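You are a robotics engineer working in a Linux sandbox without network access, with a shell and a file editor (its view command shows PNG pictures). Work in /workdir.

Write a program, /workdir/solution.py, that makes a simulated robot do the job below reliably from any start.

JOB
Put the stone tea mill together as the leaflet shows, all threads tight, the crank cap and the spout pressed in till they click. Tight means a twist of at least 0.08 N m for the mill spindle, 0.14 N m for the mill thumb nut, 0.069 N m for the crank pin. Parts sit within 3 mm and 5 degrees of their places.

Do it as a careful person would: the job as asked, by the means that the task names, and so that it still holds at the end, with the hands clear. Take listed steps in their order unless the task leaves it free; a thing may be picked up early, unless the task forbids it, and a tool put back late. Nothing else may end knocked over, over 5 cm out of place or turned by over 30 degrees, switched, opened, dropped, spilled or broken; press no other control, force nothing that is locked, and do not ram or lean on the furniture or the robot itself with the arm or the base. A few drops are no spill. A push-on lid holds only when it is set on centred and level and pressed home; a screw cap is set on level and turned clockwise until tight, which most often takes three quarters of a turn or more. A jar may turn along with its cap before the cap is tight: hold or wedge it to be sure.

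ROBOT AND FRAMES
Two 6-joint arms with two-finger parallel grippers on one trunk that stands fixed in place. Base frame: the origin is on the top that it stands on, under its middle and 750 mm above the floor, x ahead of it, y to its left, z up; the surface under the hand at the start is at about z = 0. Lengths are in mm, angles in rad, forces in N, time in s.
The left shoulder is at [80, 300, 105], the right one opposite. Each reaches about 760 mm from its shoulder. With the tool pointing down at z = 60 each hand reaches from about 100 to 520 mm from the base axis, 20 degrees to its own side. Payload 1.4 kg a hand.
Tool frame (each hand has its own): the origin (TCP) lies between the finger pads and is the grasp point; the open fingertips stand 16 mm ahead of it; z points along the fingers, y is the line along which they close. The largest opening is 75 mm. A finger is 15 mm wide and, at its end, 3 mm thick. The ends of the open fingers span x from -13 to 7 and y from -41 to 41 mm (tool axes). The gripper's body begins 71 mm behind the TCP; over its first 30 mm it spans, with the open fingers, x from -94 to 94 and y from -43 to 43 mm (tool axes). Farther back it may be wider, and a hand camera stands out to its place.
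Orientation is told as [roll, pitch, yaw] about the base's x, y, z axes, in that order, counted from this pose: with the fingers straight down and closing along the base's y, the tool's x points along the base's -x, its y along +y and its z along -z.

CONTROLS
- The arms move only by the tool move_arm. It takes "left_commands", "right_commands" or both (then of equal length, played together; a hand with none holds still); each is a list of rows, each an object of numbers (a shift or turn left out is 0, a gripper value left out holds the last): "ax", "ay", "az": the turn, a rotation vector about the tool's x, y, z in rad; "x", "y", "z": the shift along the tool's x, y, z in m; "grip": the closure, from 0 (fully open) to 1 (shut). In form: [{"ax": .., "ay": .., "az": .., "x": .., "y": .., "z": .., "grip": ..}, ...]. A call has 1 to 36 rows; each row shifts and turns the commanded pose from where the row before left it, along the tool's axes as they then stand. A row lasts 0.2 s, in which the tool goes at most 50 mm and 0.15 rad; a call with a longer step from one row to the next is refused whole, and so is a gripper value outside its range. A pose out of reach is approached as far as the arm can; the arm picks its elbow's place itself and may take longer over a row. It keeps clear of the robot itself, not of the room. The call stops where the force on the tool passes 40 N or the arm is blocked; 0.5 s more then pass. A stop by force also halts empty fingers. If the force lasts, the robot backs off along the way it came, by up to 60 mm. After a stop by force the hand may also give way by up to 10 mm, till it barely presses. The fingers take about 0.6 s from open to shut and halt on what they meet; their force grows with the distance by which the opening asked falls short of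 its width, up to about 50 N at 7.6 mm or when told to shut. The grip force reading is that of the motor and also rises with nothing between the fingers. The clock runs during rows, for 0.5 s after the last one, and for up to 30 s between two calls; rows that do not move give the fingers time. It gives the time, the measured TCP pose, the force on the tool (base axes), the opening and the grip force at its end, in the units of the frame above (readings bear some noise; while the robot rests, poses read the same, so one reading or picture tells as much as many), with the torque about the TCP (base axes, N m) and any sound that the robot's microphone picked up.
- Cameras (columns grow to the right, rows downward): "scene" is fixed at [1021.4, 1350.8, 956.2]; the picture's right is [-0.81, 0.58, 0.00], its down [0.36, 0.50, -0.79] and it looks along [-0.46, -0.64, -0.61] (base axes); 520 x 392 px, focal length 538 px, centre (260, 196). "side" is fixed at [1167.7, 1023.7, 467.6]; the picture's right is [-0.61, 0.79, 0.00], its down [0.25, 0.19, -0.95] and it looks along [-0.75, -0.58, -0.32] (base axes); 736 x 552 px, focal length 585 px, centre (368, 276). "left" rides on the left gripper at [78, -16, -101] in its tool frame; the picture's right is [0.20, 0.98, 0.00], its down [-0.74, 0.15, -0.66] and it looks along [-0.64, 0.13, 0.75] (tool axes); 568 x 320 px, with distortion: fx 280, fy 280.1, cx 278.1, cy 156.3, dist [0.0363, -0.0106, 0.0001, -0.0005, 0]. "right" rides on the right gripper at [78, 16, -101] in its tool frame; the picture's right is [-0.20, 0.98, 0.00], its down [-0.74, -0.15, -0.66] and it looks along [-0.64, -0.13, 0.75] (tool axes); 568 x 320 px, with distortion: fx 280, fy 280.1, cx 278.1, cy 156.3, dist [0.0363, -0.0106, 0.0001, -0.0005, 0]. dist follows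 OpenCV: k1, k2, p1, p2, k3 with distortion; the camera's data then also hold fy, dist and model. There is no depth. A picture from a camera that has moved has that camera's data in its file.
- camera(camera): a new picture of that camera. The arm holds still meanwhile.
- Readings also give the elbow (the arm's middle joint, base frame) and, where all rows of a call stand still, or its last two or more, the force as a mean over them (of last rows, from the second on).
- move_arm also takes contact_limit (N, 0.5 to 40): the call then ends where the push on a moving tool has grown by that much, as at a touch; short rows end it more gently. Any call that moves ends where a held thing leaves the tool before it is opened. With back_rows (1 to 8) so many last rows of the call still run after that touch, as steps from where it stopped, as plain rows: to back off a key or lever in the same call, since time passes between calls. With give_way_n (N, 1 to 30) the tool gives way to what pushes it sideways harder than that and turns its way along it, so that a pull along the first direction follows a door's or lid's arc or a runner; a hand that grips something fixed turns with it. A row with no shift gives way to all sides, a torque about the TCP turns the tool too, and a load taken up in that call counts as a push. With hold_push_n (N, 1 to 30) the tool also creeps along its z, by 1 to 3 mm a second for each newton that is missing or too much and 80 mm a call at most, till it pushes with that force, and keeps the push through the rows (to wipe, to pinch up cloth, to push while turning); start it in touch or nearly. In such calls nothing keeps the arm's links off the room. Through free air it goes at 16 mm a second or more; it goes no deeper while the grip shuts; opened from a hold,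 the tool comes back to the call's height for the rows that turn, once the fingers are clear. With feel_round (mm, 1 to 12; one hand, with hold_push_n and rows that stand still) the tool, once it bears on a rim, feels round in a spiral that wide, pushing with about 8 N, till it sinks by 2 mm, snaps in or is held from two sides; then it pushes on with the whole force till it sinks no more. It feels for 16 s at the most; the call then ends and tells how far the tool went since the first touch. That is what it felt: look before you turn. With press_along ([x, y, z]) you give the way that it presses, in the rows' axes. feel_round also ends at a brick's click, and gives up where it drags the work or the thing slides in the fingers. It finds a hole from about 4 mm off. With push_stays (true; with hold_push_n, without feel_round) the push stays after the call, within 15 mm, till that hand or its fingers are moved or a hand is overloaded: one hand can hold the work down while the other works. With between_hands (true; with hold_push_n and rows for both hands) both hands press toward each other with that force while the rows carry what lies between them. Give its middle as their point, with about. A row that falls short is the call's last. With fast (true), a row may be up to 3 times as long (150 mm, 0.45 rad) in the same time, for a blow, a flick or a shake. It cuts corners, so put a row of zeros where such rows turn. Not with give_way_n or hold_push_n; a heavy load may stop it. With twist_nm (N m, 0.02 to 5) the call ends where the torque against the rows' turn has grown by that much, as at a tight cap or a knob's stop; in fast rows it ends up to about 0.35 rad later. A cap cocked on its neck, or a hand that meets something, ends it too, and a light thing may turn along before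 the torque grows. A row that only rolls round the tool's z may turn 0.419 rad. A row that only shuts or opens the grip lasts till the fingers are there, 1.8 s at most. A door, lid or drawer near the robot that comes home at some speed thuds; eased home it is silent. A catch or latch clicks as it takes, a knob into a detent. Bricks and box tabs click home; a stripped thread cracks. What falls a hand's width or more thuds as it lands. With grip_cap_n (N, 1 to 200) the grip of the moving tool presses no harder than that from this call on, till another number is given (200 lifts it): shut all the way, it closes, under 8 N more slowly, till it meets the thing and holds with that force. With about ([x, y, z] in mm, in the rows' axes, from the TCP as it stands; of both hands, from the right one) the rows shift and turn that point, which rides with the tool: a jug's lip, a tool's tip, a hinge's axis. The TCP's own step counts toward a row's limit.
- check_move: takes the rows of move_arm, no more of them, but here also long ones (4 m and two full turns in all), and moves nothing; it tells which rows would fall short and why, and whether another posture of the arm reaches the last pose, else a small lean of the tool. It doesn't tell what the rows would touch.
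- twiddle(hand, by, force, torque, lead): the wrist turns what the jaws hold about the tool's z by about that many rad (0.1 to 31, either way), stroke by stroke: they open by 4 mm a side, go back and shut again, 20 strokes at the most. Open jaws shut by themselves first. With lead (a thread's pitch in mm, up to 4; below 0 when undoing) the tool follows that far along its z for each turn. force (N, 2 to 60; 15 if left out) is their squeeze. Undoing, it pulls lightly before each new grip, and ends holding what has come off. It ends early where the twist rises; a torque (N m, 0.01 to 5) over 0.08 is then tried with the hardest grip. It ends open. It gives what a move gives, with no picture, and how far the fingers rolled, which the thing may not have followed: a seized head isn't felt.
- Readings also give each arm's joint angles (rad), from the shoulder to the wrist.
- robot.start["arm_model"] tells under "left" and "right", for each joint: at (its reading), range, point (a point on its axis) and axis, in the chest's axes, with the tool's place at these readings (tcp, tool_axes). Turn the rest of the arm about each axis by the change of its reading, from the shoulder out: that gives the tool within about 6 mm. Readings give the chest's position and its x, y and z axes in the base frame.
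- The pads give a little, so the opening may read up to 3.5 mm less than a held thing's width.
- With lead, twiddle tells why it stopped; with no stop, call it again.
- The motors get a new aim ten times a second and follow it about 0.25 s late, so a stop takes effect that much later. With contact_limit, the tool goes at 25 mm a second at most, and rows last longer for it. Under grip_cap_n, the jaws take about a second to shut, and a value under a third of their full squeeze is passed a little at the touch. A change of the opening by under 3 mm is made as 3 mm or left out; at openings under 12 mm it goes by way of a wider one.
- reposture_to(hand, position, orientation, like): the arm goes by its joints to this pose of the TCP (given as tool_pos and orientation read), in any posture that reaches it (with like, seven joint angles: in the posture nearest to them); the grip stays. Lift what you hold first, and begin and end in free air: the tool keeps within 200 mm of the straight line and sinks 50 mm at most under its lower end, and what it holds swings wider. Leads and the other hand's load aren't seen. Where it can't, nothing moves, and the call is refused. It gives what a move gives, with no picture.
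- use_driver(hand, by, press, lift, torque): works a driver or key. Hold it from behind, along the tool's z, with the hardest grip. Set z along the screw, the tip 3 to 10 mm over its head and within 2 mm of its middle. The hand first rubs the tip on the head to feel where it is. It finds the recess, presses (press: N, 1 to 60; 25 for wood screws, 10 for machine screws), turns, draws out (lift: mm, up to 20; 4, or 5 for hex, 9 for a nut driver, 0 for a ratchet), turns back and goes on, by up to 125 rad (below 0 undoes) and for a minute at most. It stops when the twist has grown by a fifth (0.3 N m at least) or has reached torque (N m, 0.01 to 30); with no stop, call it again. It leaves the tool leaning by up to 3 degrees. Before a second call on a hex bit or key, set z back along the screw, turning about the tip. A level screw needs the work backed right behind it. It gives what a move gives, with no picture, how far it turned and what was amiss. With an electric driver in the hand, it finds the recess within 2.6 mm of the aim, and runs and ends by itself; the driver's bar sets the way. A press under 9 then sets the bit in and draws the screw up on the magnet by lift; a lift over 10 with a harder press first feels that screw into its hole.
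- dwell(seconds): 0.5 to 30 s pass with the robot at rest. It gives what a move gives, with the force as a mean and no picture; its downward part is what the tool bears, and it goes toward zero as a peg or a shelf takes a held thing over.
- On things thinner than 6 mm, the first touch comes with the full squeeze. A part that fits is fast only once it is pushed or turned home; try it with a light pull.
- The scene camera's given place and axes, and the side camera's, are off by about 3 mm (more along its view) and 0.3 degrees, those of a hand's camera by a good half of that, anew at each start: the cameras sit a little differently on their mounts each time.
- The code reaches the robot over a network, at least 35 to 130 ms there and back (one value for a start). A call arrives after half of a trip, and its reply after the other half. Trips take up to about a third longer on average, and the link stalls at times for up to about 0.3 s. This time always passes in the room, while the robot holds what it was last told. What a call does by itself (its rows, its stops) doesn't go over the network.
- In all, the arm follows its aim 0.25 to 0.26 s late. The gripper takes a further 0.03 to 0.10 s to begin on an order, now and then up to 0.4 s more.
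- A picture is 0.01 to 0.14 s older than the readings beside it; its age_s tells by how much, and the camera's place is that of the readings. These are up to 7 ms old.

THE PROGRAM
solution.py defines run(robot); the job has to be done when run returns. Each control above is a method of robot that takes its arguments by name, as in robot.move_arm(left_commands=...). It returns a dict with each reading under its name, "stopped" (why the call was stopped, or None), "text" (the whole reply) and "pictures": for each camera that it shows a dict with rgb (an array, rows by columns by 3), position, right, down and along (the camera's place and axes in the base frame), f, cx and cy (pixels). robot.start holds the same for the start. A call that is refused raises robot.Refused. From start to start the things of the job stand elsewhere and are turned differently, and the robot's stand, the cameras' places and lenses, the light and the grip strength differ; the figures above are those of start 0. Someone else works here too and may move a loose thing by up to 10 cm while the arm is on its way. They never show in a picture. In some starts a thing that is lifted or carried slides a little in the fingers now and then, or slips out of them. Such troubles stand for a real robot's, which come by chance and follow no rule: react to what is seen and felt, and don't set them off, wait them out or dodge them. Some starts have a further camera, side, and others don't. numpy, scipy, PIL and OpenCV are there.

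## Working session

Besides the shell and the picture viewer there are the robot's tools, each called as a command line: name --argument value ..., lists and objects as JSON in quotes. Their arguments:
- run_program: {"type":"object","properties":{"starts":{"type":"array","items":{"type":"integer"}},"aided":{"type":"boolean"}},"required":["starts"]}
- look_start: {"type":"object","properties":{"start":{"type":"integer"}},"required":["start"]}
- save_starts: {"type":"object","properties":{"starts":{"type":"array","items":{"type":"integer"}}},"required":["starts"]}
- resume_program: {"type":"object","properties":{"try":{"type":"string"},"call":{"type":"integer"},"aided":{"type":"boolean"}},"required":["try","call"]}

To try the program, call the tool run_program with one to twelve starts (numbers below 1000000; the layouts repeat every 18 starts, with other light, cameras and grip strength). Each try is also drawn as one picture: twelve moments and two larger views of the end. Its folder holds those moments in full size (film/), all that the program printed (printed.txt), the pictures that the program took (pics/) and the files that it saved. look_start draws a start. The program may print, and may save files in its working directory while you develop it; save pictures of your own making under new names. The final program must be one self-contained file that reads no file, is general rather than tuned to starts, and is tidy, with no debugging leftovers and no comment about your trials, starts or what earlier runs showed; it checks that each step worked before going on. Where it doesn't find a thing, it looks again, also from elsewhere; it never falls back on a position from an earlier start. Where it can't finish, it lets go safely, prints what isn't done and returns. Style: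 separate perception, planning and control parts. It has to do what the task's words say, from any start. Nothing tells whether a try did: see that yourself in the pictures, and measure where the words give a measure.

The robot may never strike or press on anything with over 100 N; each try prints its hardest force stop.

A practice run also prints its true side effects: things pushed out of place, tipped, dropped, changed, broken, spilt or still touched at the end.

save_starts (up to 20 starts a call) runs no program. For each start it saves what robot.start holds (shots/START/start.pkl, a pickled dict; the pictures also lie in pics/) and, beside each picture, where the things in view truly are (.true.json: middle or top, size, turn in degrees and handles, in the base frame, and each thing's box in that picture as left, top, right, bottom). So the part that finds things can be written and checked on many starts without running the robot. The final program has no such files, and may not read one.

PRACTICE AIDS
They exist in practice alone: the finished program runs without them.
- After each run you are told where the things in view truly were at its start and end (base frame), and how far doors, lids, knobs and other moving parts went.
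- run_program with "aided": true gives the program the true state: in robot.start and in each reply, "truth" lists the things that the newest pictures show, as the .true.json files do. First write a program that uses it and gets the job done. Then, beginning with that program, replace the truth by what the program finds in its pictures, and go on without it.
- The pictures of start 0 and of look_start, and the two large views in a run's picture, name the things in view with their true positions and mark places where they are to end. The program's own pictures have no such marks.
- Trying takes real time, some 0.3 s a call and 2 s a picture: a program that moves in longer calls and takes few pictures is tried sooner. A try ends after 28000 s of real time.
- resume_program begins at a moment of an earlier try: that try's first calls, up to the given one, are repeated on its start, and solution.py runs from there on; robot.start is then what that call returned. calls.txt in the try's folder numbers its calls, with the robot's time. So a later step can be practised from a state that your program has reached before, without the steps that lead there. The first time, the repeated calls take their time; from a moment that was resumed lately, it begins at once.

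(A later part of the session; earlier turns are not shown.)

```bash
cd /workdir; cat src/00_head.py src/10_geometry.py src/20_models.py src/25_kinematics.py
```

```text
"""Assemble the stone tea mill in the leaflet's order.

Perception fits edge models of the parts to the pictures and keeps one Kalman estimate of all poses and
of the arms' own errors. Planning picks an arm, a lean and a clear path for each step. Control moves,
feels and checks. Lengths are in mm, angles in rad, forces in N.
"""
import itertools
import re
from collections import Counter
from contextlib import contextmanager, suppress
from dataclasses import dataclass, replace
from functools import cached_property, partial

import cv2
import numpy as np
from scipy.spatial import ConvexHull, Delaunay
from scipy.spatial.transform import Rotation

UP = np.array([0.0, 0.0, 1.0])
DOWN = np.diag([-1.0, 1.0, -1.0])
DEG = np.pi / 180


class Trouble(Exception):
    """A step did not go as it should. Its weight tells how much of the patience with that step it uses up."""

    weight = 1.0


class Blocked(Trouble):
    """An arm could not make a move."""

    weight = 0.6


class Missing(Trouble):
    """A thing was searched for in vain."""

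    weight = 4.0


@contextmanager
def reckoning():
    """A computation that breaks down on odd data is a trouble like any other."""
    try:
        yield
    except (ArithmeticError, LookupError, ValueError, cv2.error) as error:
        raise Trouble(f"a computation failed: {error!r}") from error
# ======================================================================================================
# Geometry
# ======================================================================================================

def turn(vector):
    return Rotation.from_rotvec(np.asarray(vector, float)).as_matrix()


def turn_vector(matrix):
    return Rotation.from_matrix(matrix).as_rotvec()


def pose(axes=None, place=(0, 0, 0)):
    result = np.eye(4)
    result[:3, 3] = place
    if axes is not None:
        result[:3, :3] = axes
    return result


def shift(x=0.0, y=0.0, z=0.0):
    return pose(None, (x, y, z))


def upright(x=0.0, y=0.0, z=0.0, yaw=0.0):
    return pose(turn(UP * yaw), (x, y, z))


def nudge(twist):
    return pose(turn(twist[3:]), twist[:3])


def rigid(frame):
    """The pose cleared of the rounding errors that pile up in products."""
    return pose(turn(turn_vector(frame[:3, :3])), frame[:3, 3])


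def inverse(frame):
    return pose(frame[:3, :3].T, -frame[:3, :3].T @ frame[:3, 3])


def carry(frame, points):
    return np.asarray(points, float) @ frame[:3, :3].T + frame[:3, 3]


def adjoint(frame):
    """The matrix that takes a twist (shift, turn) in this frame to one about the base's origin."""
    axes = frame[:3, :3]
    return np.block([[axes, np.cross(frame[:3, 3], axes.T).T], [np.zeros((3, 3)), axes]])


def blend(start, end, share):
    axes = turn(share * turn_vector(end[:3, :3] @ start[:3, :3].T)) @ start[:3, :3]
    return pose(axes, start[:3, 3] + share * (end[:3, 3] - start[:3, 3]))


def separation(start, end):
    """The distance and the angle between two poses."""
    return (np.linalg.norm(end[:3, 3] - start[:3, 3]),
            np.linalg.norm(turn_vector(start[:3, :3].T @ end[:3, :3])))


def straight(start, end, step=30.0, angle=0.12):
    """Poses along the straight way from start (left out) to end."""
    length, swing = separation(start, end)
    count = int(max(1, np.ceil(length / step), np.ceil(swing / angle)))
    return [blend(start, end, k / count) for k in range(1, count + 1)]


def yaw_of(frame):
    return np.arctan2(frame[1, 0] - frame[0, 1], frame[0, 0] + frame[1, 1])


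def tilt_of(frame):
    return np.arccos(np.clip(frame[2, 2], -1, 1))


def wrap(angle):
    return (angle + np.pi) % (2 * np.pi) - np.pi


def unit(vectors):
    return vectors / (np.linalg.norm(vectors, axis=-1, keepdims=True) + 1e-12)


def line_points(start, end, step):
    """Points spread along a line, with its direction at each."""
    count = max(1, int(np.linalg.norm(end - start) / step + 0.37))
    shares = (np.arange(count) + 0.5) / count
    return start + shares[:, None] * (end - start), np.tile(unit(end - start), (count, 1))


def ball_round(points):
    """The middle and the radius of a ball that holds the points."""
    middle = (points.min(0) + points.max(0)) / 2
    return middle, np.linalg.norm(points - middle, axis=1).max()


def laid(points, tip):
    """The pose in which a body, tipped by a rotation vector, lies on the origin."""
    tipped = points @ turn(tip).T
    return pose(turn(tip), np.r_[-ball_round(tipped)[0][:2], -tipped[:, 2].min()])


class Lathe:
    """A turned solid, given by its (radius, height) profile from the foot up the outside.

    rings and sides pick the profile's corners and stretches that show as edges, tints overrides the colour
    of single stretches, and gap leaves out the rings' sector around +x.
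    """

    def __init__(self, colour, profile, rings=None, sides=None, at=(0, 0), gap=0.0, tints=None, shiny=False):
        self.profile = np.array(profile, float)
        self.at = np.array([*at, 0.0])
        self.gap, self.shiny = gap, shiny
        steps = np.diff(self.profile, axis=0)
        self.rising = np.flatnonzero(steps[:, 1] > 0)
        self.rings = np.flatnonzero(self.profile[:, 0] > 0) if rings is None else rings
        self.sides = self.rising if sides is None else sides
        shade = np.where(steps[:, 1] < 0, 0.3, 0.55)
        light = shade + (1 - shade) * np.maximum(-unit(steps)[:, 0], 0)
        self.colours = light[:, None] * np.array(colour, float)
        for index, tint in (tints or {}).items():
            self.colours[index] = tint
        angles = np.arange(8) * np.pi / 4
        self.corners = np.vstack([np.c_[r * np.cos(angles), r * np.sin(angles), np.full(8, z)]
                                  for r, z in self.profile if r > 0]) + self.at
        self.middle, self.size = ball_round(self.corners)

    def curves(self, eye, step):
        """The edges as seen from eye, each as points and tangents."""
        for radius, height in self.profile[self.rings]:
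            count = max(12, int(2 * np.pi * radius / step))
            angles = (np.arange(count) + 0.5) * 2 * np.pi / count - np.pi
            angles = angles[np.abs(angles) >= self.gap]
            cos, sin = np.cos(angles), np.sin(angles)
            yield np.c_[radius * cos, radius * sin, height + 0 * cos] + self.at, np.c_[-sin, cos, 0 * cos]
        x, y, z = eye - self.at
        for index in self.sides:
            (r0, z0), (r1, z1) = self.profile[index:index + 2]
            cosine = (r0 - (r1 - r0) / (z1 - z0) * (z0 - z)) / max(np.hypot(x, y), 1e-6)
            if abs(cosine) < 0.98:
                for angle in np.arctan2(y, x) + np.arccos(cosine) * np.array([1, -1]):
                    out = np.array([np.cos(angle), np.sin(angle), 0])
                    yield line_points(self.at + r0 * out + z0 * UP, self.at + r1 * out + z1 * UP, step)

    def hit(self, eye, rays):
        """How far along each ray the surface is met, and its colour there."""
        x, y, z = eye - self.at
        rise = np.where(np.abs(rays[:, 2]) < 1e-9, 1e-9, rays[:, 2])
        flat, mixed, square = rays[:, 0] ** 2 + rays[:, 1] ** 2, x * rays[:, 0] + y * rays[:, 1], x * x + y * y
        reach = np.full((len(self.profile) - 1, len(rays)), np.inf)
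        for index, ((r0, z0), (r1, z1)) in enumerate(zip(self.profile, self.profile[1:])):
            if z0 == z1:
                t = (z0 - z) / rise
                r2 = square + t * (2 * mixed + t * flat)
                reach[index] = np.where((t > 0) & ((r2 - r0 * r0) * (r2 - r1 * r1) <= 0), t, np.inf)
                continue
            slope = (r1 - r0) / (z1 - z0)
            radius = r0 + slope * (z - z0)
            a, b = flat - (slope * rise) ** 2, mixed - radius * slope * rise
            a = np.where(np.abs(a) < 1e-9, 1e-9, a)
            disc = b * b - a * (square - radius ** 2)
            root = np.sqrt(np.maximum(disc, 0))
            for t in ((-b - root) / a, (-b + root) / a):
                height = z + t * rise
                met = (disc > 0) & (t > 0) & ((height - z0) * (height - z1) <= 0)
                reach[index] = np.where(met, np.minimum(reach[index], t), reach[index])
        return reach.min(0), self.colours[reach.argmin(0)]

    def distance(self, points):
        """How far each point lies outside the solid's envelope."""
        radial = np.hypot(points[..., 0] - self.at[0], points[..., 1] - self.at[1])
        result = np.full(radial.shape, np.inf)
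        for index in self.rising:
            (r0, z0), (r1, z1) = self.profile[index:index + 2]
            out, over = radial - max(r0, r1), np.maximum(z0 - points[..., 2], points[..., 2] - z1)
            result = np.minimum(result, np.where((out > 0) & (over > 0), np.hypot(out, over),
                                                 np.maximum(out, over)))
        return result


class Hull:
    """A convex solid, given by its corners; lines picks the pairs of them that show as edges."""

    shiny = False

    def __init__(self, colour, corners, lines=()):
        self.corners, self.lines = np.array(corners, float), lines
        self.middle, self.size = ball_round(self.corners)
        self.planes = np.unique(np.round(ConvexHull(self.corners).equations, 6), axis=0)
        self.colours = (0.55 + 0.45 * np.maximum(self.planes[:, 2], 0))[:, None] * np.array(colour, float)

    def curves(self, eye, step):
        return (line_points(self.corners[a], self.corners[b], step) for a, b in self.lines)

    def hit(self, eye, rays):
        facing = rays @ self.planes[:, :3].T
        facing = np.where(np.abs(facing) < 1e-9, 1e-9, facing)
        t = -(self.planes[:, :3] @ eye + self.planes[:, 3]) / facing
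        entries = np.where(facing < 0, t, -np.inf)
        entry, leave = entries.max(1), np.where(facing > 0, t, np.inf).min(1)
        return np.where((entry < leave) & (entry > 0), entry, np.inf), self.colours[entries.argmax(1)]

    def distance(self, points):
        return (points @ self.planes[:, :3].T + self.planes[:, 3]).max(-1)


TOP_LINES = ((4, 5), (5, 6), (6, 7), (7, 4))


def box(colour, xs, ys, zs, lines=TOP_LINES):
    outline = ((xs[0], ys[0]), (xs[1], ys[0]), (xs[1], ys[1]), (xs[0], ys[1]))
    return Hull(colour, [(x, y, z) for z in zs for x, y in outline], lines)
# ======================================================================================================
# What the things look like. Each stands on its origin; the mill's origin is under its axis, +x to the bowl.
# ======================================================================================================

STONE, WOOD, BRASS, STEEL = (165, 172, 178), (225, 180, 120), (215, 170, 55), (200, 203, 210)
COPPER, CLAY, ROSEWOOD, CHINA = (205, 105, 50), (175, 105, 90), (150, 80, 70), (205, 208, 200)
BAMBOO, BLACK, PAPER, TABLE = (200, 185, 105), (30, 30, 33), (225, 225, 220), (75, 68, 58)
GLINT = (235, 238, 242)
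SPOUT = "bamboo spout"


def spout_wall(side):
    outline = ((-32.5, 0), (32.5, 0), (32.5, 4), (13.7, 18), (-32.5, 18))
    return Hull(BAMBOO, [(x, side * y, z) for y in (8, 11) for x, z in outline],
                ((2, 3), (3, 4), (4, 0), (5, 6), (6, 7), (7, 8), (8, 9), (9, 5), (4, 9)))


SHAPES = {
    "mill base": [
        box(WOOD, (-85, 165), (-82, 82), (0, 17.4)),
        Lathe(STONE, [(52, 17.4), (52, 56), (77.5, 62.5), (77.5, 79.6), (70.1, 79.6), (67.4, 68.2), (47.8, 68.2)],
              rings=[0, 2, 3, 4, 5, 6], sides=[0, 2], gap=0.3, tints={5: (130, 135, 140)}),
        Lathe(STONE, [(47.8, 68.2), (47.8, 100), (0, 100)], rings=[1]),
        Lathe(STEEL, [(1.85, 100), (1.85, 110.2), (0, 110.2)], rings=[1], tints={1: (225, 228, 235)}, shiny=True),
        Lathe((175, 135, 85), [(21.3, 17.45), (0, 17.45)], at=(124, 0)),
        box(STONE, (77.5, 87.7), (-13.6, 13.6), (55, 63.3), TOP_LINES[:3])],
    "peg board": [box(WOOD, (-62.3, 62.3), (-97.2, 97.2), (0, 10))],
    "mill spindle": [
        Lathe(STEEL, [(6.85, 0), (6.85, 45), (3, 45), (3, 59.3), (0, 59.3)], rings=[0, 1, 3],
              tints={0: (140, 115, 85), 2: (125, 128, 135)}, shiny=True)],
    "brass sleeve": [
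        Lathe(BRASS, [(10.75, 0), (10.75, 39.8), (7.6, 39.8), (7.6, 0)], rings=[0, 1, 2],
              tints={0: (170, 105, 25), 2: (60, 30, 8)}, shiny=True)],
    "runner stone": [
        Lathe(STONE, [(48, 0), (48, 29.1), (46.3, 31.1), (21.3, 31.1)], rings=[0, 1]),
        Lathe(BRASS, [(21.3, 31.1), (21.3, 46), (16.65, 46), (16.65, 31.1), (11.3, 31.1), (11.3, 46), (8.2, 46),
                      (8.2, 0)], rings=[0, 1, 2, 5, 6], sides=[0],
              tints={0: (130, 110, 45), 2: (40, 30, 8), 3: (40, 30, 8), 4: (60, 48, 15), 6: (40, 30, 8)})],
    "crank": [
        box(WOOD, (-93, -47), (-11.7, 11.7), (8.7, 24),
            ((4, 5), (6, 7), (7, 4), (0, 1), (2, 3), (3, 0), (0, 4), (3, 7))),
        Lathe(STEEL, [(1.9, 24), (1.9, 35), (0, 35)], rings=[1], at=(-80.6, 0), tints={1: (235, 238, 245)},
              shiny=True)],
    "mill thumb nut": [
        Lathe(BRASS, [(8.7, 0), (8.7, 5.1), (13, 5.1), (13, 16.3), (11.1, 17), (0, 17)], rings=[0, 2, 3], sides=[0, 2],
              tints=dict(enumerate([(160, 100, 20)] * 3 + [(215, 175, 60)] * 2)))],
    "crank pin": [
        Lathe(STEEL, [(9, 0), (9, 12.3), (5.9, 12.3), (5.9, 56.1), (3, 56.1), (3, 65.1), (0, 65.1)],
              tints={0: (140, 115, 85), 2: (140, 115, 85), 4: (130, 115, 100)}, shiny=True)],
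    "crank grip": [
        Lathe(ROSEWOOD, [(11.8, 0), (11.8, 44), (6.4, 44), (6.4, 0)], rings=[0, 1, 2], tints={2: (35, 18, 15)})],
    "crank cap": [
        Lathe(BLACK, [(9.8, 0), (9.8, 10.6), (8.5, 13.6), (5.1, 15.4), (0, 16)], tints=dict.fromkeys(range(4), BLACK))],
    "copper hopper": [
        Lathe(COPPER, [(25.4, 0), (25.4, 14.3), (30, 30.8), (30, 50), (26.6, 50), (22.6, 0)], rings=[0, 3, 4],
              tints={4: (55, 18, 6)})],
    "hopper lid": [
        Lathe(CLAY, [(26, 0), (26, 7), (30, 7), (30, 12.5), (8, 14.4), (8, 21), (9.8, 21), (9.8, 31), (8.3, 33.2),
                     (0, 33.2)], rings=[2, 3, 4, 7, 8], sides=[2, 4, 6])],
    "powder bowl": [
        Lathe(CHINA, [(19.3, 0), (19.3, 8), (23.5, 9), (27.3, 15.5), (29, 23), (29, 34), (25.6, 34), (25, 18), (17, 9),
                      (0, 9)], rings=[0, 2, 3, 4, 5, 6], sides=[0, 2, 3, 4],
              tints={6: (130, 132, 125), 7: (140, 142, 135), 8: (150, 152, 145)})],
    "powder sieve": [
        Lathe(STEEL, [(24, 0), (24, 6), (29, 6), (29, 18), (26.1, 18), (26.1, 9), (21, 9), (21, 3), (0, 3)],
              rings=[2, 3, 4], sides=[2], tints={0: (60, 60, 62), 2: (70, 68, 68), 4: (130, 133, 140)}, shiny=True)],
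    SPOUT: [spout_wall(1), spout_wall(-1), box((165, 150, 85), (-32.5, 32.5), (-8, 8), (0, 4.3), ((5, 6), (7, 4)))],
    "paper cup": [Lathe(PAPER, [(30, 0), (46.2, 147.5), (45, 147.5), (28, 6), (0, 6)], rings=[0, 1],
                        tints={2: (165, 165, 158)})],
    "leaflet": [Hull(PAPER, [(x, y + back, z) for back in (0, 3) for x, y, z in
                             ((-210.5, -96.5, 4), (210.5, -96.5, 4), (210.5, 53, 266), (-210.5, 53, 266))],
                     ((0, 1), (1, 2), (2, 3), (3, 0)))],
}

# The patch by which a thing is spotted: its colour in the pictures, its middle and its radius.
# A core is a smaller patch of another colour within it.
PATCHES = {
    "leaflet": ((195, 203, 205), (0, -25, 130), 110), "mill base": ((205, 178, 135), (105, 0, 17), 55),
    "peg board": ((205, 178, 135), (0, 0, 10), 60), "runner stone": ((172, 182, 192), (0, 0, 36), 48),
    "paper cup": ((160, 168, 165), (0, 0, 100), 38), "copper hopper": ((72, 35, 14), (0, 0, 33), 25),
    "hopper lid": ((170, 123, 109), (0, 0, 14), 25), "powder bowl": ((165, 176, 177), (0, 0, 25), 24),
    "powder sieve": ((150, 164, 176), (0, 0, 13), 24), SPOUT: ((160, 153, 110), (0, 0, 10), 11),
    "mill spindle": ((148, 128, 98), (0, 0, 25), 7), "brass sleeve": ((155, 115, 55), (0, 0, 22), 10),
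    "mill thumb nut": ((215, 196, 116), (0, 0, 12), 10), "crank pin": ((157, 140, 113), (0, 0, 28), 7),
    "crank grip": ((115, 78, 60), (0, 0, 24), 11), "crank cap": ((70, 72, 75), (0, 0, 9), 8)}
CORES = {"runner stone": ((170, 156, 97), 19)}
SHAPES["other paper cup"], PATCHES["other paper cup"] = SHAPES["paper cup"], PATCHES["paper cup"]

BYSTANDERS = ("leaflet", "paper cup", "other paper cup")
TURNED = ("leaflet", "mill base", "peg board", "runner stone", SPOUT)
# For the parts that can fall over: their colour in the pictures then, and the turns by which they do, in degrees.
FALLS = {"mill spindle": ((200, 205, 212), (0, 90, 0)), "brass sleeve": ((205, 185, 100), (0, 90, 0)),
         "mill thumb nut": ((190, 170, 100), (0, 90, 0)), "crank pin": ((200, 205, 212), (0, 94, 0)),
         "crank grip": ((175, 115, 97), (0, 90, 0)), "crank cap": ((42, 42, 43), (0, 90, 0)),
         "copper hopper": ((210, 145, 92), (0, 82, 0)), SPOUT: ((154, 136, 84), (90, 0, 0), (-90, 0, 0))}
# Lying steel mirrors the table on its flanks and shows only as a bright band; rosewood stands out only by its hue.
LYING_LOOKS = {
    "mill spindle": [Lathe(STEEL, [(4, 0), (4, 45), (2.2, 45), (2.2, 59.3), (0, 59.3)], rings=[0, 1, 3],
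                           tints=dict(enumerate([GLINT] + [(125, 128, 135)] * 3)))],
    "crank pin": [Lathe(STEEL, [(5.3, 0), (5.3, 12), (3.5, 12), (3.5, 56), (2.1, 56), (2.1, 65), (0, 65)],
                        rings=[0, 5], tints=dict.fromkeys(range(6), GLINT))],
    "crank grip": [Lathe(ROSEWOOD, [(11.8, 0), (11.8, 44), (0, 44)], tints=dict.fromkeys(range(2), (92, 50, 64)))]}
PEGS = {"brass sleeve": (34, 68, 10), "crank grip": (34, 0, 10), "crank cap": (34, -68, 10),
        "mill spindle": (-34, 68, 10), "crank pin": (-34, 0, 10), "mill thumb nut": (-34, -68, 10)}

# A finger's sections from the tip back, in the tool's frame: z, the span in x, the thickness.
FINGER = np.array([(15.2, -4.3, 6.3, 2.4), (12, -7.7, 7.2, 2.6), (-2, -19.4, 7.1, 5.2), (-12, -26.1, 7.1, 6.9),
                   (-30, -38.7, 7.7, 13.8), (-52, -88, 7.2, 23.5), (-62, -88, 7.2, 23.5)])
FULL_GAP = 75.0


def finger_shape(gap):
    """The open fingers as their own camera sees them."""
    def section(side, z, back, front, thickness):
        return [(x, side * (gap / 2 + y), z) for x, y in ((back, 0), (front, 0), (front, thickness), (back, 1))]

    return [Hull(BLACK, section(side, *FINGER[k]) + section(side, *FINGER[k + 1]),
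                 [(2, 6)] + [(0, 4)] * (k < 4) + [(0, 1), (1, 2)] * (k == 0))
            for side in (1, -1) for k in range(5)]


def hand_shape(gap, margin=1.5):
    """What the hand hides from its own camera."""
    def section(side, z, back, front, thickness):
        return [(x, side * (gap / 2 + y), z + margin) for x in (back - margin, front + margin)
                for y in (-margin, thickness + margin)]

    return [box(BLACK, (-90, 22), (-70, 70), (-90, -61), ())] + [
        Hull(BLACK, section(side, *near) + section(side, *far))
        for side in (1, -1) for near, far in zip(FINGER[[0, 1, 3, 4, 5]], FINGER[[1, 3, 4, 5, 6]])]


def hand_spheres(gap, mount):
    """The room that a hand takes up, as rows of x, y, z and radius in the tool's frame."""
    camera = mount @ shift(z=-13)
    spheres = [(*camera[:3, 3], 15), (58, 0, -114, 12), (38, 0, -117, 12), (15, 0, -120, 16)]
    spheres += [(*carry(camera, corner), 7) for corner in itertools.product((-7.5, 7.5), repeat=3)]
    spheres += [(x, y, -80, 24) for x in (-72, -44, -14) for y in (-40, 0, 40)]
    spheres += [(-44, 0, z, 40) for z in (-115, -145)]
    for z in (15.2, 9, 2, -6, -14, -22, -30, -41, -52):
        back, front, thickness = (np.interp(-z, -FINGER[:, 0], column) for column in FINGER.T[1:])
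        spheres += [(x, side * (gap / 2 + y), z, -3 * (z > 5)) for side in (1, -1) for y in (0, thickness)
                    for x in np.linspace(back, front, 2 + int((front - back) / 18))]
    return np.array(spheres, float)
class Kinematics:
    """One arm's joints: a turn about the vertical, three pitch joints, the wrist's yaw and the roll."""

    def __init__(self, start, side):
        model = start["arm_model"][side]
        used = [i for i, axis in enumerate(model["axis"]) if np.linalg.norm(axis) > 0.5]
        chest = np.array(start["chest position"], float)
        self.rest = np.array(model["at"], float)[used]
        self.low, self.high = np.array(model["range"], float)[used].T
        self.points = np.array(model["point"], float)[used] + chest
        self.axes = unit(np.array(model["axis"], float)[used])
        self.tool = pose(Rotation.from_matrix(np.array(model["tool_axes"]).T).as_matrix(), model["tcp"] + chest)
        self.base = self.points[0, :2]
        self.level = np.r_[0, self.rest[1:4], np.pi / 2, 0]
        self.level[3] -= turn_vector(self.forward(self.level)[0][:3, :3] @ DOWN)[1]
        tool, points, axes = self.forward(self.level)
        self.signs = np.sign(axes[range(6), (2, 1, 1, 1, 0, 2)])
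        wrist = np.array([points[5, 0], points[5, 1], points[4, 2]])
        self.wrist = carry(inverse(tool), wrist)
        plane = [complex(p[0] - self.base[0], p[2]) for p in (*points[1:4], wrist)]
        self.shoulder, self.links = plane[0], np.diff(plane)

    def forward(self, angles):
        """The tool's pose, and a point on each joint's axis with its direction."""
        frame, points, axes = np.eye(4), [], []
        for point, axis, swing in zip(self.points, self.axes, turn(self.axes * (angles - self.rest)[:, None])):
            points.append(carry(frame, point))
            axes.append(frame[:3, :3] @ axis)
            frame = frame @ pose(swing, point - swing @ point)
        return frame @ self.tool, np.array(points), np.array(axes)

    def solve(self, tools):
        """The joint angles for one pose or many, and how far the elbow is from its limits (below 0: beyond)."""
        x, y, z = np.moveaxis(tools[..., :3, :3] @ self.wrist + tools[..., :3, 3] - (*self.base, 0), -1, 0)
        heading = np.arctan2(y, x)
        m, cos, sin = tools[..., :3, :3] @ DOWN, np.cos(heading)[..., None], np.sin(heading)[..., None]
        ahead, aside = cos * m[..., 0, :] + sin * m[..., 1, :], cos * m[..., 1, :] - sin * m[..., 0, :]
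        pitch, yaw = np.arctan2(ahead[..., 2], m[..., 2, 2]), -np.arcsin(np.clip(aside[..., 2], -1, 1))
        roll = np.arctan2(aside[..., 0], aside[..., 1])
        upper, fore, neck = self.links
        span = np.hypot(x, y) + 1j * z - neck * np.exp(-1j * pitch) - self.shoulder
        cosine = (abs(span) ** 2 - abs(upper) ** 2 - abs(fore) ** 2) / (2 * abs(upper) * abs(fore))
        elbow = np.angle(fore / upper) + np.arccos(np.clip(cosine, -1, 1))
        shoulder = -np.angle(span / (upper + fore * np.exp(-1j * elbow)))
        swings = np.stack([heading, shoulder, elbow, pitch - shoulder - elbow, yaw, roll], -1)
        return self.level + self.signs * swings, 3 * (1 - abs(cosine))

    def margin(self, angles):
        return np.minimum(angles - self.low, self.high - angles).min(-1)

    def spheres(self, angles):
        """The room that the links take up at each row of angles, as x, y, z and radius."""
        swings = (angles - self.level) * self.signs
        bends = np.exp(-1j * np.cumsum(swings[:, 1:4], axis=1))
        joints = self.shoulder + np.c_[np.zeros(len(angles)), np.cumsum(self.links * bends, axis=1)]
        shares = np.linspace(0.25, 1, 4)
        plane = np.hstack([joints[:, [k]] + shares * (joints[:, [k + 1]] - joints[:, [k]]) for k in range(3)])
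        return np.stack([self.base[0] + plane.real * np.cos(swings[:, :1]),
                         self.base[1] + plane.real * np.sin(swings[:, :1]), plane.imag, 0 * plane.imag + 50], -1)
```

```bash
cd /workdir; cat src/40_planning.py
```

```text
# ======================================================================================================
# Planning
# ======================================================================================================

@dataclass(frozen=True)
class Step:
    """One step of the leaflet. The heights clear, mouth and rest count from the part's seat."""

    name: str
    host: str           # what the part goes on
    seat: tuple         # its place in the host's frame
    width: float        # across the fingers
    tip: float          # the fingertips stay so far above its foot
    clear: float        # from this height it comes straight down
    mouth: float        # here the close fit begins
    rest: float = 0.0   # here it stops when only set on
    force: float = 35.0
    prepare: str = ""   # what is done before it is fetched
    finish: str = ""    # what is done once it is set on
    weight: float = 0.0
    out: float = 0.0    # it comes down so far out from the mill's axis, and is then pushed in
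    snug: bool = False  # it falls off unless it is pressed on while held


STEPS = (
    Step("mill spindle", "mill base", (0, 0, 100), 13.7, 18, 30, 10.2, 6, 45, finish="screw"),
    Step("brass sleeve", "mill spindle", (0, 0, 0), 21.5, 16, 72, 45),
    Step("runner stone", "mill spindle", (0, 0, 0), 42.6, 33, 72, 40, force=200, finish="align", weight=5.9),
    Step("mill thumb nut", "mill spindle", (0, 0, 47.5), 26, 2.5, 31, 11.8, 6.5, 35, finish="screw"),
    Step("crank pin", "crank", (-80.6, 0, 26), 11.8, 28, 28, 9, 6, 38, finish="screw"),
    Step("crank grip", "crank pin", (0, 0, 12.3), 23.6, 20, 66, 44),
    Step("crank cap", "crank pin", (0, 0, 56.8), 19.6, 3, 28, 8.3, 1, 200, finish="press", snug=True),
    Step("copper hopper", "runner stone", (0, 0, 31.6), 60, 29, 45, 14.5, force=25, prepare="align"),
    Step("hopper lid", "copper hopper", (0, 0, 43.3), 19.6, 18, 25, 7, force=25),
    Step("powder bowl", "mill base", (124, 0, 12), 58, 17, 64, 5.5, force=30, prepare="swing"),
    Step("powder sieve", "powder bowl", (0, 0, 27.5), 58, 7.5, 25, 6, force=25),
    Step(SPOUT, "mill base", (81.3, 0, 65.3), 22, 1.5, 24, 14.3, 1, 30, "swing", "press", out=2.5),
)
RUNNER, LID, BOWL, SIEVE, LAST = STEPS[2], *STEPS[8:]

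PAD, TIP = np.array([-2.5, 0.0, 6.0]), np.array([1.0, 0.0, 15.2])
POLE = [(12 - 0.3 * z, 0, z, 36) for z in range(120, 650, 45)]
POLE_FOOT = [Lathe(BLACK, [(42, 0), (42, 94), (0, 94)])]
ARM_FOOT = [box(BLACK, (-39, 39), (-111, 111), (0, 59)), Lathe(BLACK, [(60, 0), (60, 140), (0, 140)])]
LEANS = np.arange(-25, 56, 10) * DEG
AZIMUTHS = np.arange(-180, 180, 15) * DEG
LEAST_ROOM, LEAST_MARGIN, BARRED = 3.0, 0.05, 15.0
PIVOT, CORNER = shift(x=-85), np.array([150.0, 82.0, 7.0])


def hold(tip, lean):
    """The tool's pose in a part's frame, leaning over from -x, with the fingertips at the height tip."""
    height = tip + 9.2 * np.cos(lean) + (8.8 if lean > 0 else 1.8) * abs(np.sin(lean))
    return pose(turn((0, -lean, 0)) @ DOWN, (0, 0, height)) @ shift(*-PAD)


def spins(angles):
    return np.array([upright(yaw=angle) for angle in angles])


def pointing(ways):
    """The tool's poses with its shut fingertips on the origin, for each azimuth, lean and lean to the side."""
    return np.array([upright(yaw=azimuth) @ pose(turn((side, 0, 0)) @ turn((0, -lean, 0)) @ DOWN) @ shift(*-TIP)
                     for azimuth, lean, side in ways])


def opening(step):
    return min(step.width + 24, FULL_GAP)


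def release(step):
    return min(step.width + 14, FULL_GAP)


def arm_pose(arm, heading, radius, height, lean):
    """A tool's pose in the plane of the arm; the heading counts away from the robot's middle."""
    side = np.sign(arm.kinematics.base[1])
    return upright(*arm.kinematics.base, 0, side * heading) @ pose(turn((0, -lean, 0)) @ DOWN, (radius, 0, height))


def rest_pose(arm):
    return arm_pose(arm, 20 * DEG, 290, 330, 50 * DEG)


def lookouts(arm):
    """Poses high over the table from which the hand's camera looks down."""
    poses = []
    for place in ((230, 250, 22 * DEG), (280, 280, 30 * DEG), (280, 340, 42 * DEG), (280, 400, 55 * DEG),
                  (350, 400, 55 * DEG)):
        angles = arm.kinematics.solve(arm_pose(arm, 0, *place))[0]
        for wrist in itertools.product((-45, -25, 0, 25, 45), (-105, -80, -50, 0, 50, 80, 105)):
            poses.append(arm.kinematics.forward(angles + np.r_[0, 0, 0, 0, wrist] * DEG)[0])
    base = shift(*arm.kinematics.base)
    headings = spins(np.arange(-75, 76, 15) * DEG)[:, None]
    return (base @ headings @ inverse(base) @ np.array(poses)).reshape(-1, 4, 4)


def table_points(arms, step=30):
    """Points spread over the table where an arm reaches."""
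    x, y = np.mgrid[-20:700:step, -950:951:step].reshape(2, -1)
    radius = np.min([np.hypot(x - arm.kinematics.base[0], y - arm.kinematics.base[1]) for arm in arms], 0)
    return np.c_[x, y, 0 * x + 20.0][(radius > 100) & (radius < 620) & (np.hypot(x, y) > 80)]


class Room:
    """What one arm has to keep clear of while the other rests. What it carries counts as part of the hand."""

    def __init__(self, scene, arm, other, ignore=()):
        self.arm = arm
        things = [thing for thing in scene.known if thing not in ignore]
        self.load = [carry(inverse(arm.pose) @ thing.pose, thing.corners) for thing in things
                     if thing.rides_on(arm.tool)]
        self.solids = [(thing.shape, inverse(thing.pose), carry(thing.pose, thing.middle), thing.size)
                       for thing in things if not thing.rides_on(arm.tool)]
        self.feet = [(shape, shift(*-place), place + 50 * UP, 130) for shape, place in
                     [(POLE_FOOT, np.zeros(3))] + [(ARM_FOOT, np.r_[one.kinematics.base, 0]) for one in (arm, other)]]
        hand, parked = hand_spheres(FULL_GAP, other.mount), rest_pose(other)
        hand = hand[hand[:, 3] > 10]
        links = other.kinematics.spheres(other.kinematics.solve(parked[None])[0])[0] + (0, 0, 0, 6)
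        self.robot = np.vstack([POLE, links, np.c_[carry(parked, hand[:, :3]), hand[:, 3] + 10], (*parked[:3, 3], 60)])

    @staticmethod
    def _keep_off(free, points, radii, solids):
        """Lessen the room round each sphere to what the solids leave it."""
        for shape, to_local, middle, size in solids:
            near = np.nonzero(((points - middle) ** 2).sum(-1) < (size + radii + 30) ** 2)
            if len(near[0]):
                local = carry(to_local, points[near])
                free[near] = np.minimum(free[near], np.min([s.distance(local) for s in shape], 0) - radii[near[1]])

    def judge(self, tools, gap, carried=False):
        """For each pose: the room left round hand and arm (mm), and the joints' margin (rad)."""
        angles, margin = self.arm.tool.angles_for(tools)
        room, reached = np.zeros(len(tools)), np.flatnonzero(margin > -0.1)
        hand = hand_spheres(gap, self.arm.mount)
        hand = np.vstack([hand] + [np.c_[corners, np.zeros(len(corners))] for corners in self.load * carried])
        points = hand[:, :3] @ tools[reached, :3, :3].transpose(0, 2, 1) + tools[reached, None, :3, 3]
        links = self.arm.kinematics.spheres(angles[reached])
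        points, radii = np.concatenate([points, links[..., :3]], 1), np.r_[hand[:, 3], np.full(links.shape[1], 50.0)]
        free, own = points[..., 2] - radii, slice(len(hand))
        self._keep_off(free, points, radii, self.solids)
        self._keep_off(free[:, own], points[:, own], radii[own], self.feet)
        upper_arm = links[:, None, :3] - (0, 0, 0, 8)
        for spheres, bulk in ((self.robot, radii > 10), (upper_arm, np.flatnonzero(radii[own] > 10))):
            apart = np.linalg.norm(points[:, bulk, None] - spheres[..., :3], axis=-1) - spheres[..., 3]
            free[:, bulk] = np.minimum(free[:, bulk], apart.min(-1) - radii[bulk])
        room[reached] = free.min(1)
        return room, margin

    def cost(self, tools, gap, offsets, pressing=False):
        """How awkward each pose is, together with those that lie by the offsets above it and behind it. A hand
        that presses needs play in the wrist, which bends under the load."""
        shape, tools = tools.shape[:-2], tools.reshape(-1, 4, 4)
        cost, fit = np.full(len(tools), np.inf), np.arange(len(tools))
        least = np.full((2, len(tools)), np.inf)
        for rise, back in offsets:
            judged = self.judge(shift(z=rise) @ tools[fit] @ shift(z=-back), gap)
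            least[:, fit] = np.minimum(least[:, fit], judged)
            fit = np.flatnonzero((least[0] >= LEAST_ROOM) & (least[1] >= LEAST_MARGIN))
        angles = self.arm.tool.angles_for(tools[fit])[0]
        cost[fit] = (4 / np.minimum(least[0, fit], 20)) ** 2 + (0.07 / least[1, fit]) ** 2 + 0.15 * angles[:, 5] ** 2
        cost[fit] += 8 * pressing * np.maximum(angles[:, 3] + 0.35 - self.arm.kinematics.high[3], 0)
        for failed, penalty in self.arm.failures:
            alike = (tools[:, :3, :3] * failed[:3, :3]).sum((1, 2)) > 1 + 2 * np.cos(20 * DEG)
            cost += penalty * (alike & (np.linalg.norm(tools[:, :3, 3] - failed[:3, 3], axis=1) < 40))
        return cost.reshape(shape)

    def route(self, start, goal, gap):
        """Ways through the joints' space between two poses, the best first, each as the true poses to pass."""
        ways = []
        for stops in itertools.product([start], self._exits(start, gap), self._exits(goal, gap), [goal]):
            angles = self.arm.tool.angles_for(np.array(stops))[0]
            ways.append((np.abs(np.diff(angles, axis=0)).max(1).sum(), stops, angles))
        tight = []
        for _, stops, angles in sorted(ways, key=lambda way: way[0]):
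            tools = np.array([self.arm.kinematics.forward(a + share * (b - a))[0] for a, b in zip(angles, angles[1:])
                              for share in np.linspace(0, 1, 2 + int(np.abs(b - a).max() / 0.05))])
            drift = (start - tools[0], goal - tools[-1])
            tools += drift[0] + np.linspace(0, 1, len(tools))[:, None, None] * (drift[1] - drift[0])
            room = self.judge(tools, gap, carried=True)[0]
            from_ends = [np.linalg.norm(tools[:, :3, 3] - tools[end, :3, 3], axis=1) for end in (0, -1)]
            wanted = np.minimum(25, np.minimum(room[0] + 0.3 * from_ends[0], room[-1] + 0.3 * from_ends[1]) - 3)
            shortfall = (wanted - room).max()
            if shortfall <= 0:
                yield stops[1:]
            elif room.min() >= min(room[0] - 1, room[-1] - 1, 8):
                tight.append((shortfall, stops[1:]))
        yield from (stops for _, stops in sorted(tight, key=lambda way: way[0]))

    def backed(self, tool, most):
        """The pose drawn back along the fingers, as far as the arm reaches."""
        options = np.array([tool @ shift(z=-back) for back in np.linspace(most, 10, 7)])
        return options[np.argmax(np.r_[self.arm.tool.angles_for(options[:-1])[1] > LEAST_MARGIN, True])]

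    def _exits(self, tool, gap):
        """Poses by which to leave or to come to a pose: higher ones, tipped outward as far as the arm needs."""
        outward = unit(np.r_[tool[:2, 3] - self.arm.kinematics.base, 0])
        exits = [tool]
        for rise, out in itertools.product((70, 150, 250), (0, -100, 70)):
            place = tool[:3, 3] + rise * UP + out * outward
            options = np.array([pose(turn(np.cross(outward, UP) * tip) @ tool[:3, :3], place)
                                for tip in np.arange(0, 0.9, 0.1)])
            room, margin = self.judge(options, gap)
            exits += list(options[(margin > LEAST_MARGIN) & (room > 10)][:1])
        return exits


@dataclass
class Transfer:
    """One carry of a part: the arm, the tool's pose in the part's frame, and where the part is put down on
    the way (None: it goes straight to its seat)."""

    cost: float
    arm: "Arm"
    grasp: np.ndarray
    stop: np.ndarray = None


class Planner:
    TAKE = ((0, 0), (0, 25), (0, 50), (30, 0))

    def __init__(self, scene, arms, finder):
        self.scene, self.arms, self.finder, self.mill = scene, arms, finder, scene["mill base"]

    def room(self, arm, *ignore):
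        other, = (one for one in self.arms if one is not arm)
        return Room(self.scene, arm, other, ignore)

    def viewpoint(self, points, worths, seen, detail, active):
        """The arm and the pose whose picture adds most to how well (0 to 1) the points have been seen, and how
        well it shows each. detail is the wanted number of pixels to a millimetre."""
        options, floor = [], 0 if self.scene["leaflet"].trust == Thing.SURE else 320
        for arm in self.arms:
            tools = lookouts(arm)
            room, margin = self.room(arm).judge(tools, FULL_GAP, carried=True)
            tools = tools[(room > 35) & (margin > 0.1) & (tools[:, 2, 3] > floor)]
            cameras = tools @ arm.mount
            quality = np.array([arm.lens.sharpness(camera, points) for camera in cameras]).clip(0, detail) / detail
            way = np.abs(arm.tool.angles_for(tools)[0] - arm.tool.angles).max(1) + 4 * (active not in (arm, None))
            effort = 1 + way / 12 + sum(penalty * (np.linalg.norm(tools[:, :3, 3] - failed[:3, 3], axis=1) < 130)
                                        for failed, penalty in arm.failures) / 3
            for k in np.argsort(-np.maximum(quality - seen, 0) @ worths / effort)[:12]:
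                shown = quality[k] * self.scene.open_to(cameras[k, :3, 3], points)
                options.append((np.maximum(shown - seen, 0) @ worths / effort[k], arm, tools[k], shown))
        return max(options, key=lambda option: option[0])[1:]

    def close_up(self, places, active):
        """The arm and the pose from which to see the first of some things well, and the others if possible.
        Each is given with the pose at which it is looked for."""
        clouds = [carry(frame, thing.outline) for thing, frame in places]
        worths = np.concatenate([np.full(len(cloud), (0.25 if number else 1) / len(cloud))
                                 for number, cloud in enumerate(clouds)])
        return self.viewpoint(np.vstack(clouds), worths, 0, 1.4, active)[:2]

    def seat(self, step):
        place = self.scene[step.host].pose @ shift(*step.seat)
        return upright(*place[:3, 3], yaw_of(self.mill.pose))

    def _favour(self, arm):
        """The arm on the far side from the mill is less welcome."""
        return 0.5 * (arm.kinematics.base[1] * self.mill.pose[1, 3] < 0)

    @staticmethod
    def _holds(step):
        """The tool's poses in a part's frame, and their demerits."""
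        if step.name != SPOUT:
            return np.array([hold(step.tip, lean) for lean in LEANS]), (LEANS - 20 * DEG) ** 2
        ways = list(itertools.product((-15, 0, 17, 22, 27), (0, np.pi), np.arange(-35, 36, 5) * DEG))
        return (np.array([upright(along, yaw=yaw) @ hold(step.tip, lean) for along, yaw, lean in ways]),
                np.array([0.04 * abs(along - 17) + lean ** 2 for along, _, lean in ways]))

    @staticmethod
    def _turns(step):
        """The turns about its own axis with which a part may be taken, and their demerits. The spout may be
        taken tipped sideways, with the hand raised so that the lower finger stays clear."""
        if step.name != SPOUT:
            return spins(AZIMUTHS), 0 * AZIMUTHS
        tips = np.arange(-15, 16, 5) * DEG
        return (np.array([shift(z=25 * abs(np.sin(tip)) + 9 * np.cos(tip)) @ nudge([0, 0, 0, tip, 0, 0])
                          @ shift(z=-9) for tip in tips]), 100 * tips ** 2)

    @staticmethod
    def _landings(step):
        return spins([0] if step.name == SPOUT else AZIMUTHS)

    def _landing_costs(self, room, step, holds):
        offsets = ((0, 0), (step.clear / 3, 0), (step.clear, 0), (0, 25))
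        return room.cost(self.seat(step) @ self._landings(step) @ holds[:, None], release(step), offsets, step.snug)

    def landing(self, step, arm):
        """The best turn over its seat for the part as the arm holds it; None if there is none."""
        costs = self._landing_costs(self.room(arm), step, inverse(self.scene[step.name].local)[None])[0]
        costs += 0.15 * np.abs(AZIMUTHS) if step is RUNNER else 0
        return self._landings(step)[costs.argmin()] if costs.min() < BARRED else None

    def transfer(self, step):
        """The best way to take a part to its seat or, failing that, to a spot from where there is one."""
        thing = self.scene[step.name]
        holds, demerits = self._holds(step)
        turns, doubts = self._turns(step)
        rooms = [self.room(arm, thing) for arm in self.arms]
        takes = np.array([room.cost(thing.pose @ turns @ holds[:, None], opening(step), self.TAKE) for room in rooms])
        sets = np.array([self._landing_costs(room, step, holds) + self._favour(room.arm) for room in rooms])
        takes, sets = takes + demerits[:, None] + doubts, sets + demerits[:, None]
        total = takes[..., None] + sets[:, :, None]
        if step is RUNNER:
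            total += 0.15 * np.abs(wrap(AZIMUTHS[:, None] - AZIMUTHS))
        a, h, t, _ = np.unravel_index(total.argmin(), total.shape)
        options = [Transfer(total.min(), self.arms[a], turns[t] @ holds[h])]
        if total.min() > sets.min() + 2.5:
            options += itertools.islice(self._relays(step, rooms, turns, takes, sets.min(2)), 6)
        best = min(options, key=lambda option: option.cost)
        if not np.isfinite(best.cost):
            raise Trouble(f"no arm can bring the {step.name} to its place")
        return best

    def free_spots(self, thing):
        """Places on the table with room for a thing, the soundest and nearest to the mill first."""
        spots = table_points(self.arms, 35) * (1, 1, 0)
        radius = np.min([np.linalg.norm(spots[:, :2] - arm.kinematics.base, axis=1) for arm in self.arms], 0)
        spots = spots[(radius > 190) & (radius < 400) & (spots[:, 0] > 120)]
        spots = spots[self.finder.on_table(spots)]
        for other in self.scene.known:
            if other not in self.scene.family(thing) and not other.rides_on(Tool):
                spots = spots[other.distance(spots + 10 * UP) > thing.size + 25]
        distance = np.linalg.norm(spots - self.mill.pose[:3, 3], axis=1)
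        return spots[np.argsort(distance + 4000 * self.finder.flaws(spots))]

    def _relays(self, step, rooms, turns, takes, sets):
        """Carries that leave a part on the table, placed so that a second one reaches its seat."""
        holds, firsts = self._holds(step)[0], takes.min(2)
        useful = np.isfinite(firsts) & (firsts <= np.sort(firsts, None)[:16].max())
        useful |= np.isfinite(sets) & (sets <= np.sort(sets, None)[:6].max())
        for spot in self.free_spots(self.scene[step.name]) if np.isfinite(firsts.min() + sets.min()) else ():
            stops = shift(*spot) @ spins(AZIMUTHS)
            costs = np.full((*useful.shape, len(stops)), np.inf)
            for room, cost, some in zip(rooms, costs, useful):
                cost[some] = room.cost(stops @ holds[some][:, None], opening(step), self.TAKE)
            second = (costs + sets[..., None]).min((0, 1))
            total = firsts[..., None] + costs + (second if step.name == SPOUT else second.min())
            a, h, s = np.unravel_index(total.argmin(), total.shape)
            if np.isfinite(total.min()):
                spin = turns[takes[a, h].argmin()]
                yield Transfer(total.min() + 1, self.arms[a], spin @ holds[h], stops[s] @ inverse(spin))

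    def righting(self, step):
        """The carry that stands a fallen part up on the table. The hand rolls it about the line along which the
        fingers close, and a squat part drops the last bit. Failing that, it is laid down more handily."""
        thing = self.scene[step.name]
        rest, tip = thing.rest, turn_vector(thing.rest[:3, :3])
        x, y, z = carry(rest, (0, 0, 4 if step.name == SPOUT else step.tip + 12))
        grasps = np.array([inverse(rest) @ upright(x, y, 0, np.arctan2(*tip[:2]) + flip) @ hold(max(z - 10, 1), lean)
                           for flip in (0, np.pi) for lean in np.arange(-35, 46, 10) * DEG])
        steady = np.arctan2(np.abs(thing.corners[thing.corners[:, 2] < 1, 1]).max(), thing.middle[2])
        ways = list(itertools.product((0, 0.25, 0.5), (0, 5, 10) if step.name == SPOUT else (0, 2)))
        stands = np.array([shift(z=drop) @ laid(thing.corners, share * steady * unit(tip)) for share, drop in ways])
        demerits = np.array([6 * share ** 2 + 0.1 * drop for share, drop in ways])
        spots = np.array([shift(*spot) for spot in self.free_spots(thing)[:24:4]]).reshape(-1, 1, 4, 4)
        places = (spots @ spins(AZIMUTHS)).reshape(-1, 1, 4, 4)
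        options = [Transfer(np.inf, None, None)]
        for arm in self.arms if len(spots) else ():
            cost = partial(self.room(arm, thing).cost, gap=opening(step), offsets=self.TAKE)
            takes, lays = cost(thing.pose @ grasps), cost(places @ rest @ grasps)
            ups = np.array([(cost(places @ stands @ grasp) + demerits).ravel() for grasp in grasps])
            stops, handy = (places @ stands).reshape(-1, 4, 4), lays + (lays + ups.min(1)).min(1)[:, None] + 3
            for take, grasp, up, lay in zip(takes, grasps, ups, handy.T):
                options += [Transfer(take + up.min(), arm, grasp, stops[up.argmin()]),
                            Transfer(take + lay.min(), arm, grasp, places[lay.argmin(), 0] @ rest)]
        best = min(options, key=lambda option: option.cost)
        if best.arm is None:
            raise Trouble(f"no arm can stand the {step.name} up")
        return best

    def put_aside(self, step, arm):
        """A pose on the table to which the arm can bring the part that it holds."""
        thing, room = self.scene[step.name], self.room(arm)
        for rest, spot in itertools.product(thing.rests, self.free_spots(thing)):
            stops = shift(*spot) @ spins(AZIMUTHS) @ rest
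            costs = room.cost(stops @ inverse(thing.local), opening(step), self.TAKE)
            if costs.min() < BARRED:
                return stops[costs.argmin()]
        raise Trouble(f"there is no room to put the {thing.name} down")

    def poke(self, step):
        """The arm and the pose in which its shut fingertips stand on top of a part that is to be pressed in.
        On the spout they lie across both walls."""
        thing, options = self.scene[step.name], []
        point, azimuths = (0, 0, 16), AZIMUTHS
        if step.name == SPOUT:
            point, azimuths = (-3, 0, 12), np.array([-110, -100, -90, -80, -70, 70, 80, 90, 100, 110]) * DEG
        ways = list(itertools.product(azimuths, np.arange(5, 41, 5) * DEG, np.arange(-30, 31, 10) * DEG))
        demerits = np.array([3 * (lean - 20 * DEG) ** 2 + 3 * side ** 2 for _, lean, side in ways])
        tools = shift(*point) @ pointing(ways)
        for arm in self.arms:
            costs = self.room(arm, thing).cost(self.seat(step) @ tools, 0, ((4, 0), (20, 0), (20, 25)), True) + demerits
            options.append((costs.min() + self._favour(arm), arm, tools[costs.argmin()]))
        cost, arm, tool = min(options, key=lambda option: option[0])
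        if not np.isfinite(cost):
            raise Trouble(f"no arm can press on the {thing.name}")
        return arm, tool

    @contextmanager
    def _swung(self, angle):
        """Suppose the mill turned about its back."""
        before = self.scene.state
        self.mill.loosen(np.zeros(6), self.mill.local @ PIVOT, np.r_[0, 0, 0, 0, 0, angle])
        yield
        self.scene.state = before

    def swing(self):
        """By how much the mill has to be turned for a hand to bring the spout to its seat with ease."""
        scene, mill, options = self.scene, self.mill, [(np.inf, 0.0)]
        holds, demerits = self._holds(LAST)
        for angle in np.arange(-45, 46, 3) * DEG:
            with self._swung(angle):
                others = [thing for thing in scene.found if not thing.parent and thing is not mill]
                gaps = np.array([min(one.distance(carry(another.pose, another.outline)).min()
                                     for one, another in itertools.permutations((mill, other))) for other in others])
                for step in (BOWL, SIEVE):
                    scene[step.name].put(scene[step.host], shift(*step.seat), np.zeros(6))
                cost = min((self._landing_costs(self.room(arm, scene[SPOUT]), LAST, holds)[:, 0] + demerits).min()
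                           for arm in self.arms)
            if abs(angle) > DEG:
                cost += 1.5 + 4 * abs(angle) + 0.1 * np.maximum(15 - gaps, 0).sum()
            options += [(cost, angle)] * bool(np.isfinite(cost))
        return min(options)[1]

    def shove(self, angle):
        """The arm that turns the mill by this angle with its shut fingers, and the tool's pose in the mill's
        frame, with the fingertips against the board's side near its front. They should meet it first, or the
        fingers would ride up its edge."""
        ways = np.array(list(itertools.product(np.arange(-180, 180, 7.5), range(-5, 61, 5), range(-40, 41, 5)))) * DEG
        tools, way = pointing(ways), np.sign(angle)
        hand = hand_spheres(0, self.arms[0].mount)
        points = hand[hand[:, 3] <= 0, :3] @ tools[:, :3, :3].transpose(0, 2, 1) + tools[:, None, :3, 3]
        low, high = (np.where((points[..., 2] > a) & (points[..., 2] < b), way * points[..., 1], -99).max(1)
                     for a, b in ((-9, 4), (8, 20)))
        awkward = (ways[:, 1] - 15 * DEG) ** 2 + ways[:, 2] ** 2 + 2 * np.maximum(high - low + 1, 0)
        choices = list(itertools.product(np.flatnonzero(high < low + 1.5), (0, 25, 50)))
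        demerits = np.array([awkward[k] + back / 30 for k, back in choices])
        tools = np.array([shift(CORNER[0] - back, -way * (CORNER[1] + low[k]), CORNER[2]) @ tools[k]
                          for k, back in choices])
        options = []
        for arm in self.arms:
            near = shift(y=-16 * way) @ tools
            costs = demerits + self.room(arm).cost(self.mill.pose @ near, 0, ((0, 0), (20, 0), (20, 30)), True)
            for share in (0.5, 1):
                with self._swung(share * angle):
                    costs += self.room(arm).cost(self.mill.pose @ near, 0, ((0, 0), (20, 0)), True)
            options.append((costs.min(), arm, tools[costs.argmin()]))
        cost, arm, tool = min(options, key=lambda option: option[0])
        if not np.isfinite(cost):
            raise Trouble("no arm can turn the mill")
        return arm, tool

    def strokes(self, step):
        """The best way to turn a seated part: the arm, the lean, and the least and greatest azimuth."""
        thing, options = self.scene[step.name], []
        for arm in self.arms:
            room, place = self.room(arm, thing), thing.pose[:3, 3]
            x, y = place[:2] - arm.kinematics.base
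            azimuths = np.arctan2(y, x) + np.arange(-95, 96, 5) * DEG
            for lean in np.arange(10, 51, 5) * DEG:
                tools = shift(*place) @ spins(azimuths) @ hold(step.tip, lean)
                fit = room.cost(tools, step.width + 18, ((0, 0), (-step.rest / 2, 0), (8, 0))) < BARRED
                fit &= np.isfinite(room.cost(tools[[len(tools) // 2]], step.width + 18, ((0, 35),)))
                ends = np.flatnonzero(np.diff(np.r_[0, fit, 0])).reshape(-1, 2)
                bias = -1.4 * self._favour(arm) - 2 * lean
                options += [(azimuths[b - 1] - azimuths[a] + bias, arm, lean, azimuths[a + 1], azimuths[b - 2])
                            for a, b in ends if b - a > 8]
        if not options:
            raise Trouble(f"no arm can turn the {step.name}")
        return max(options, key=lambda option: option[0])[1:]
```

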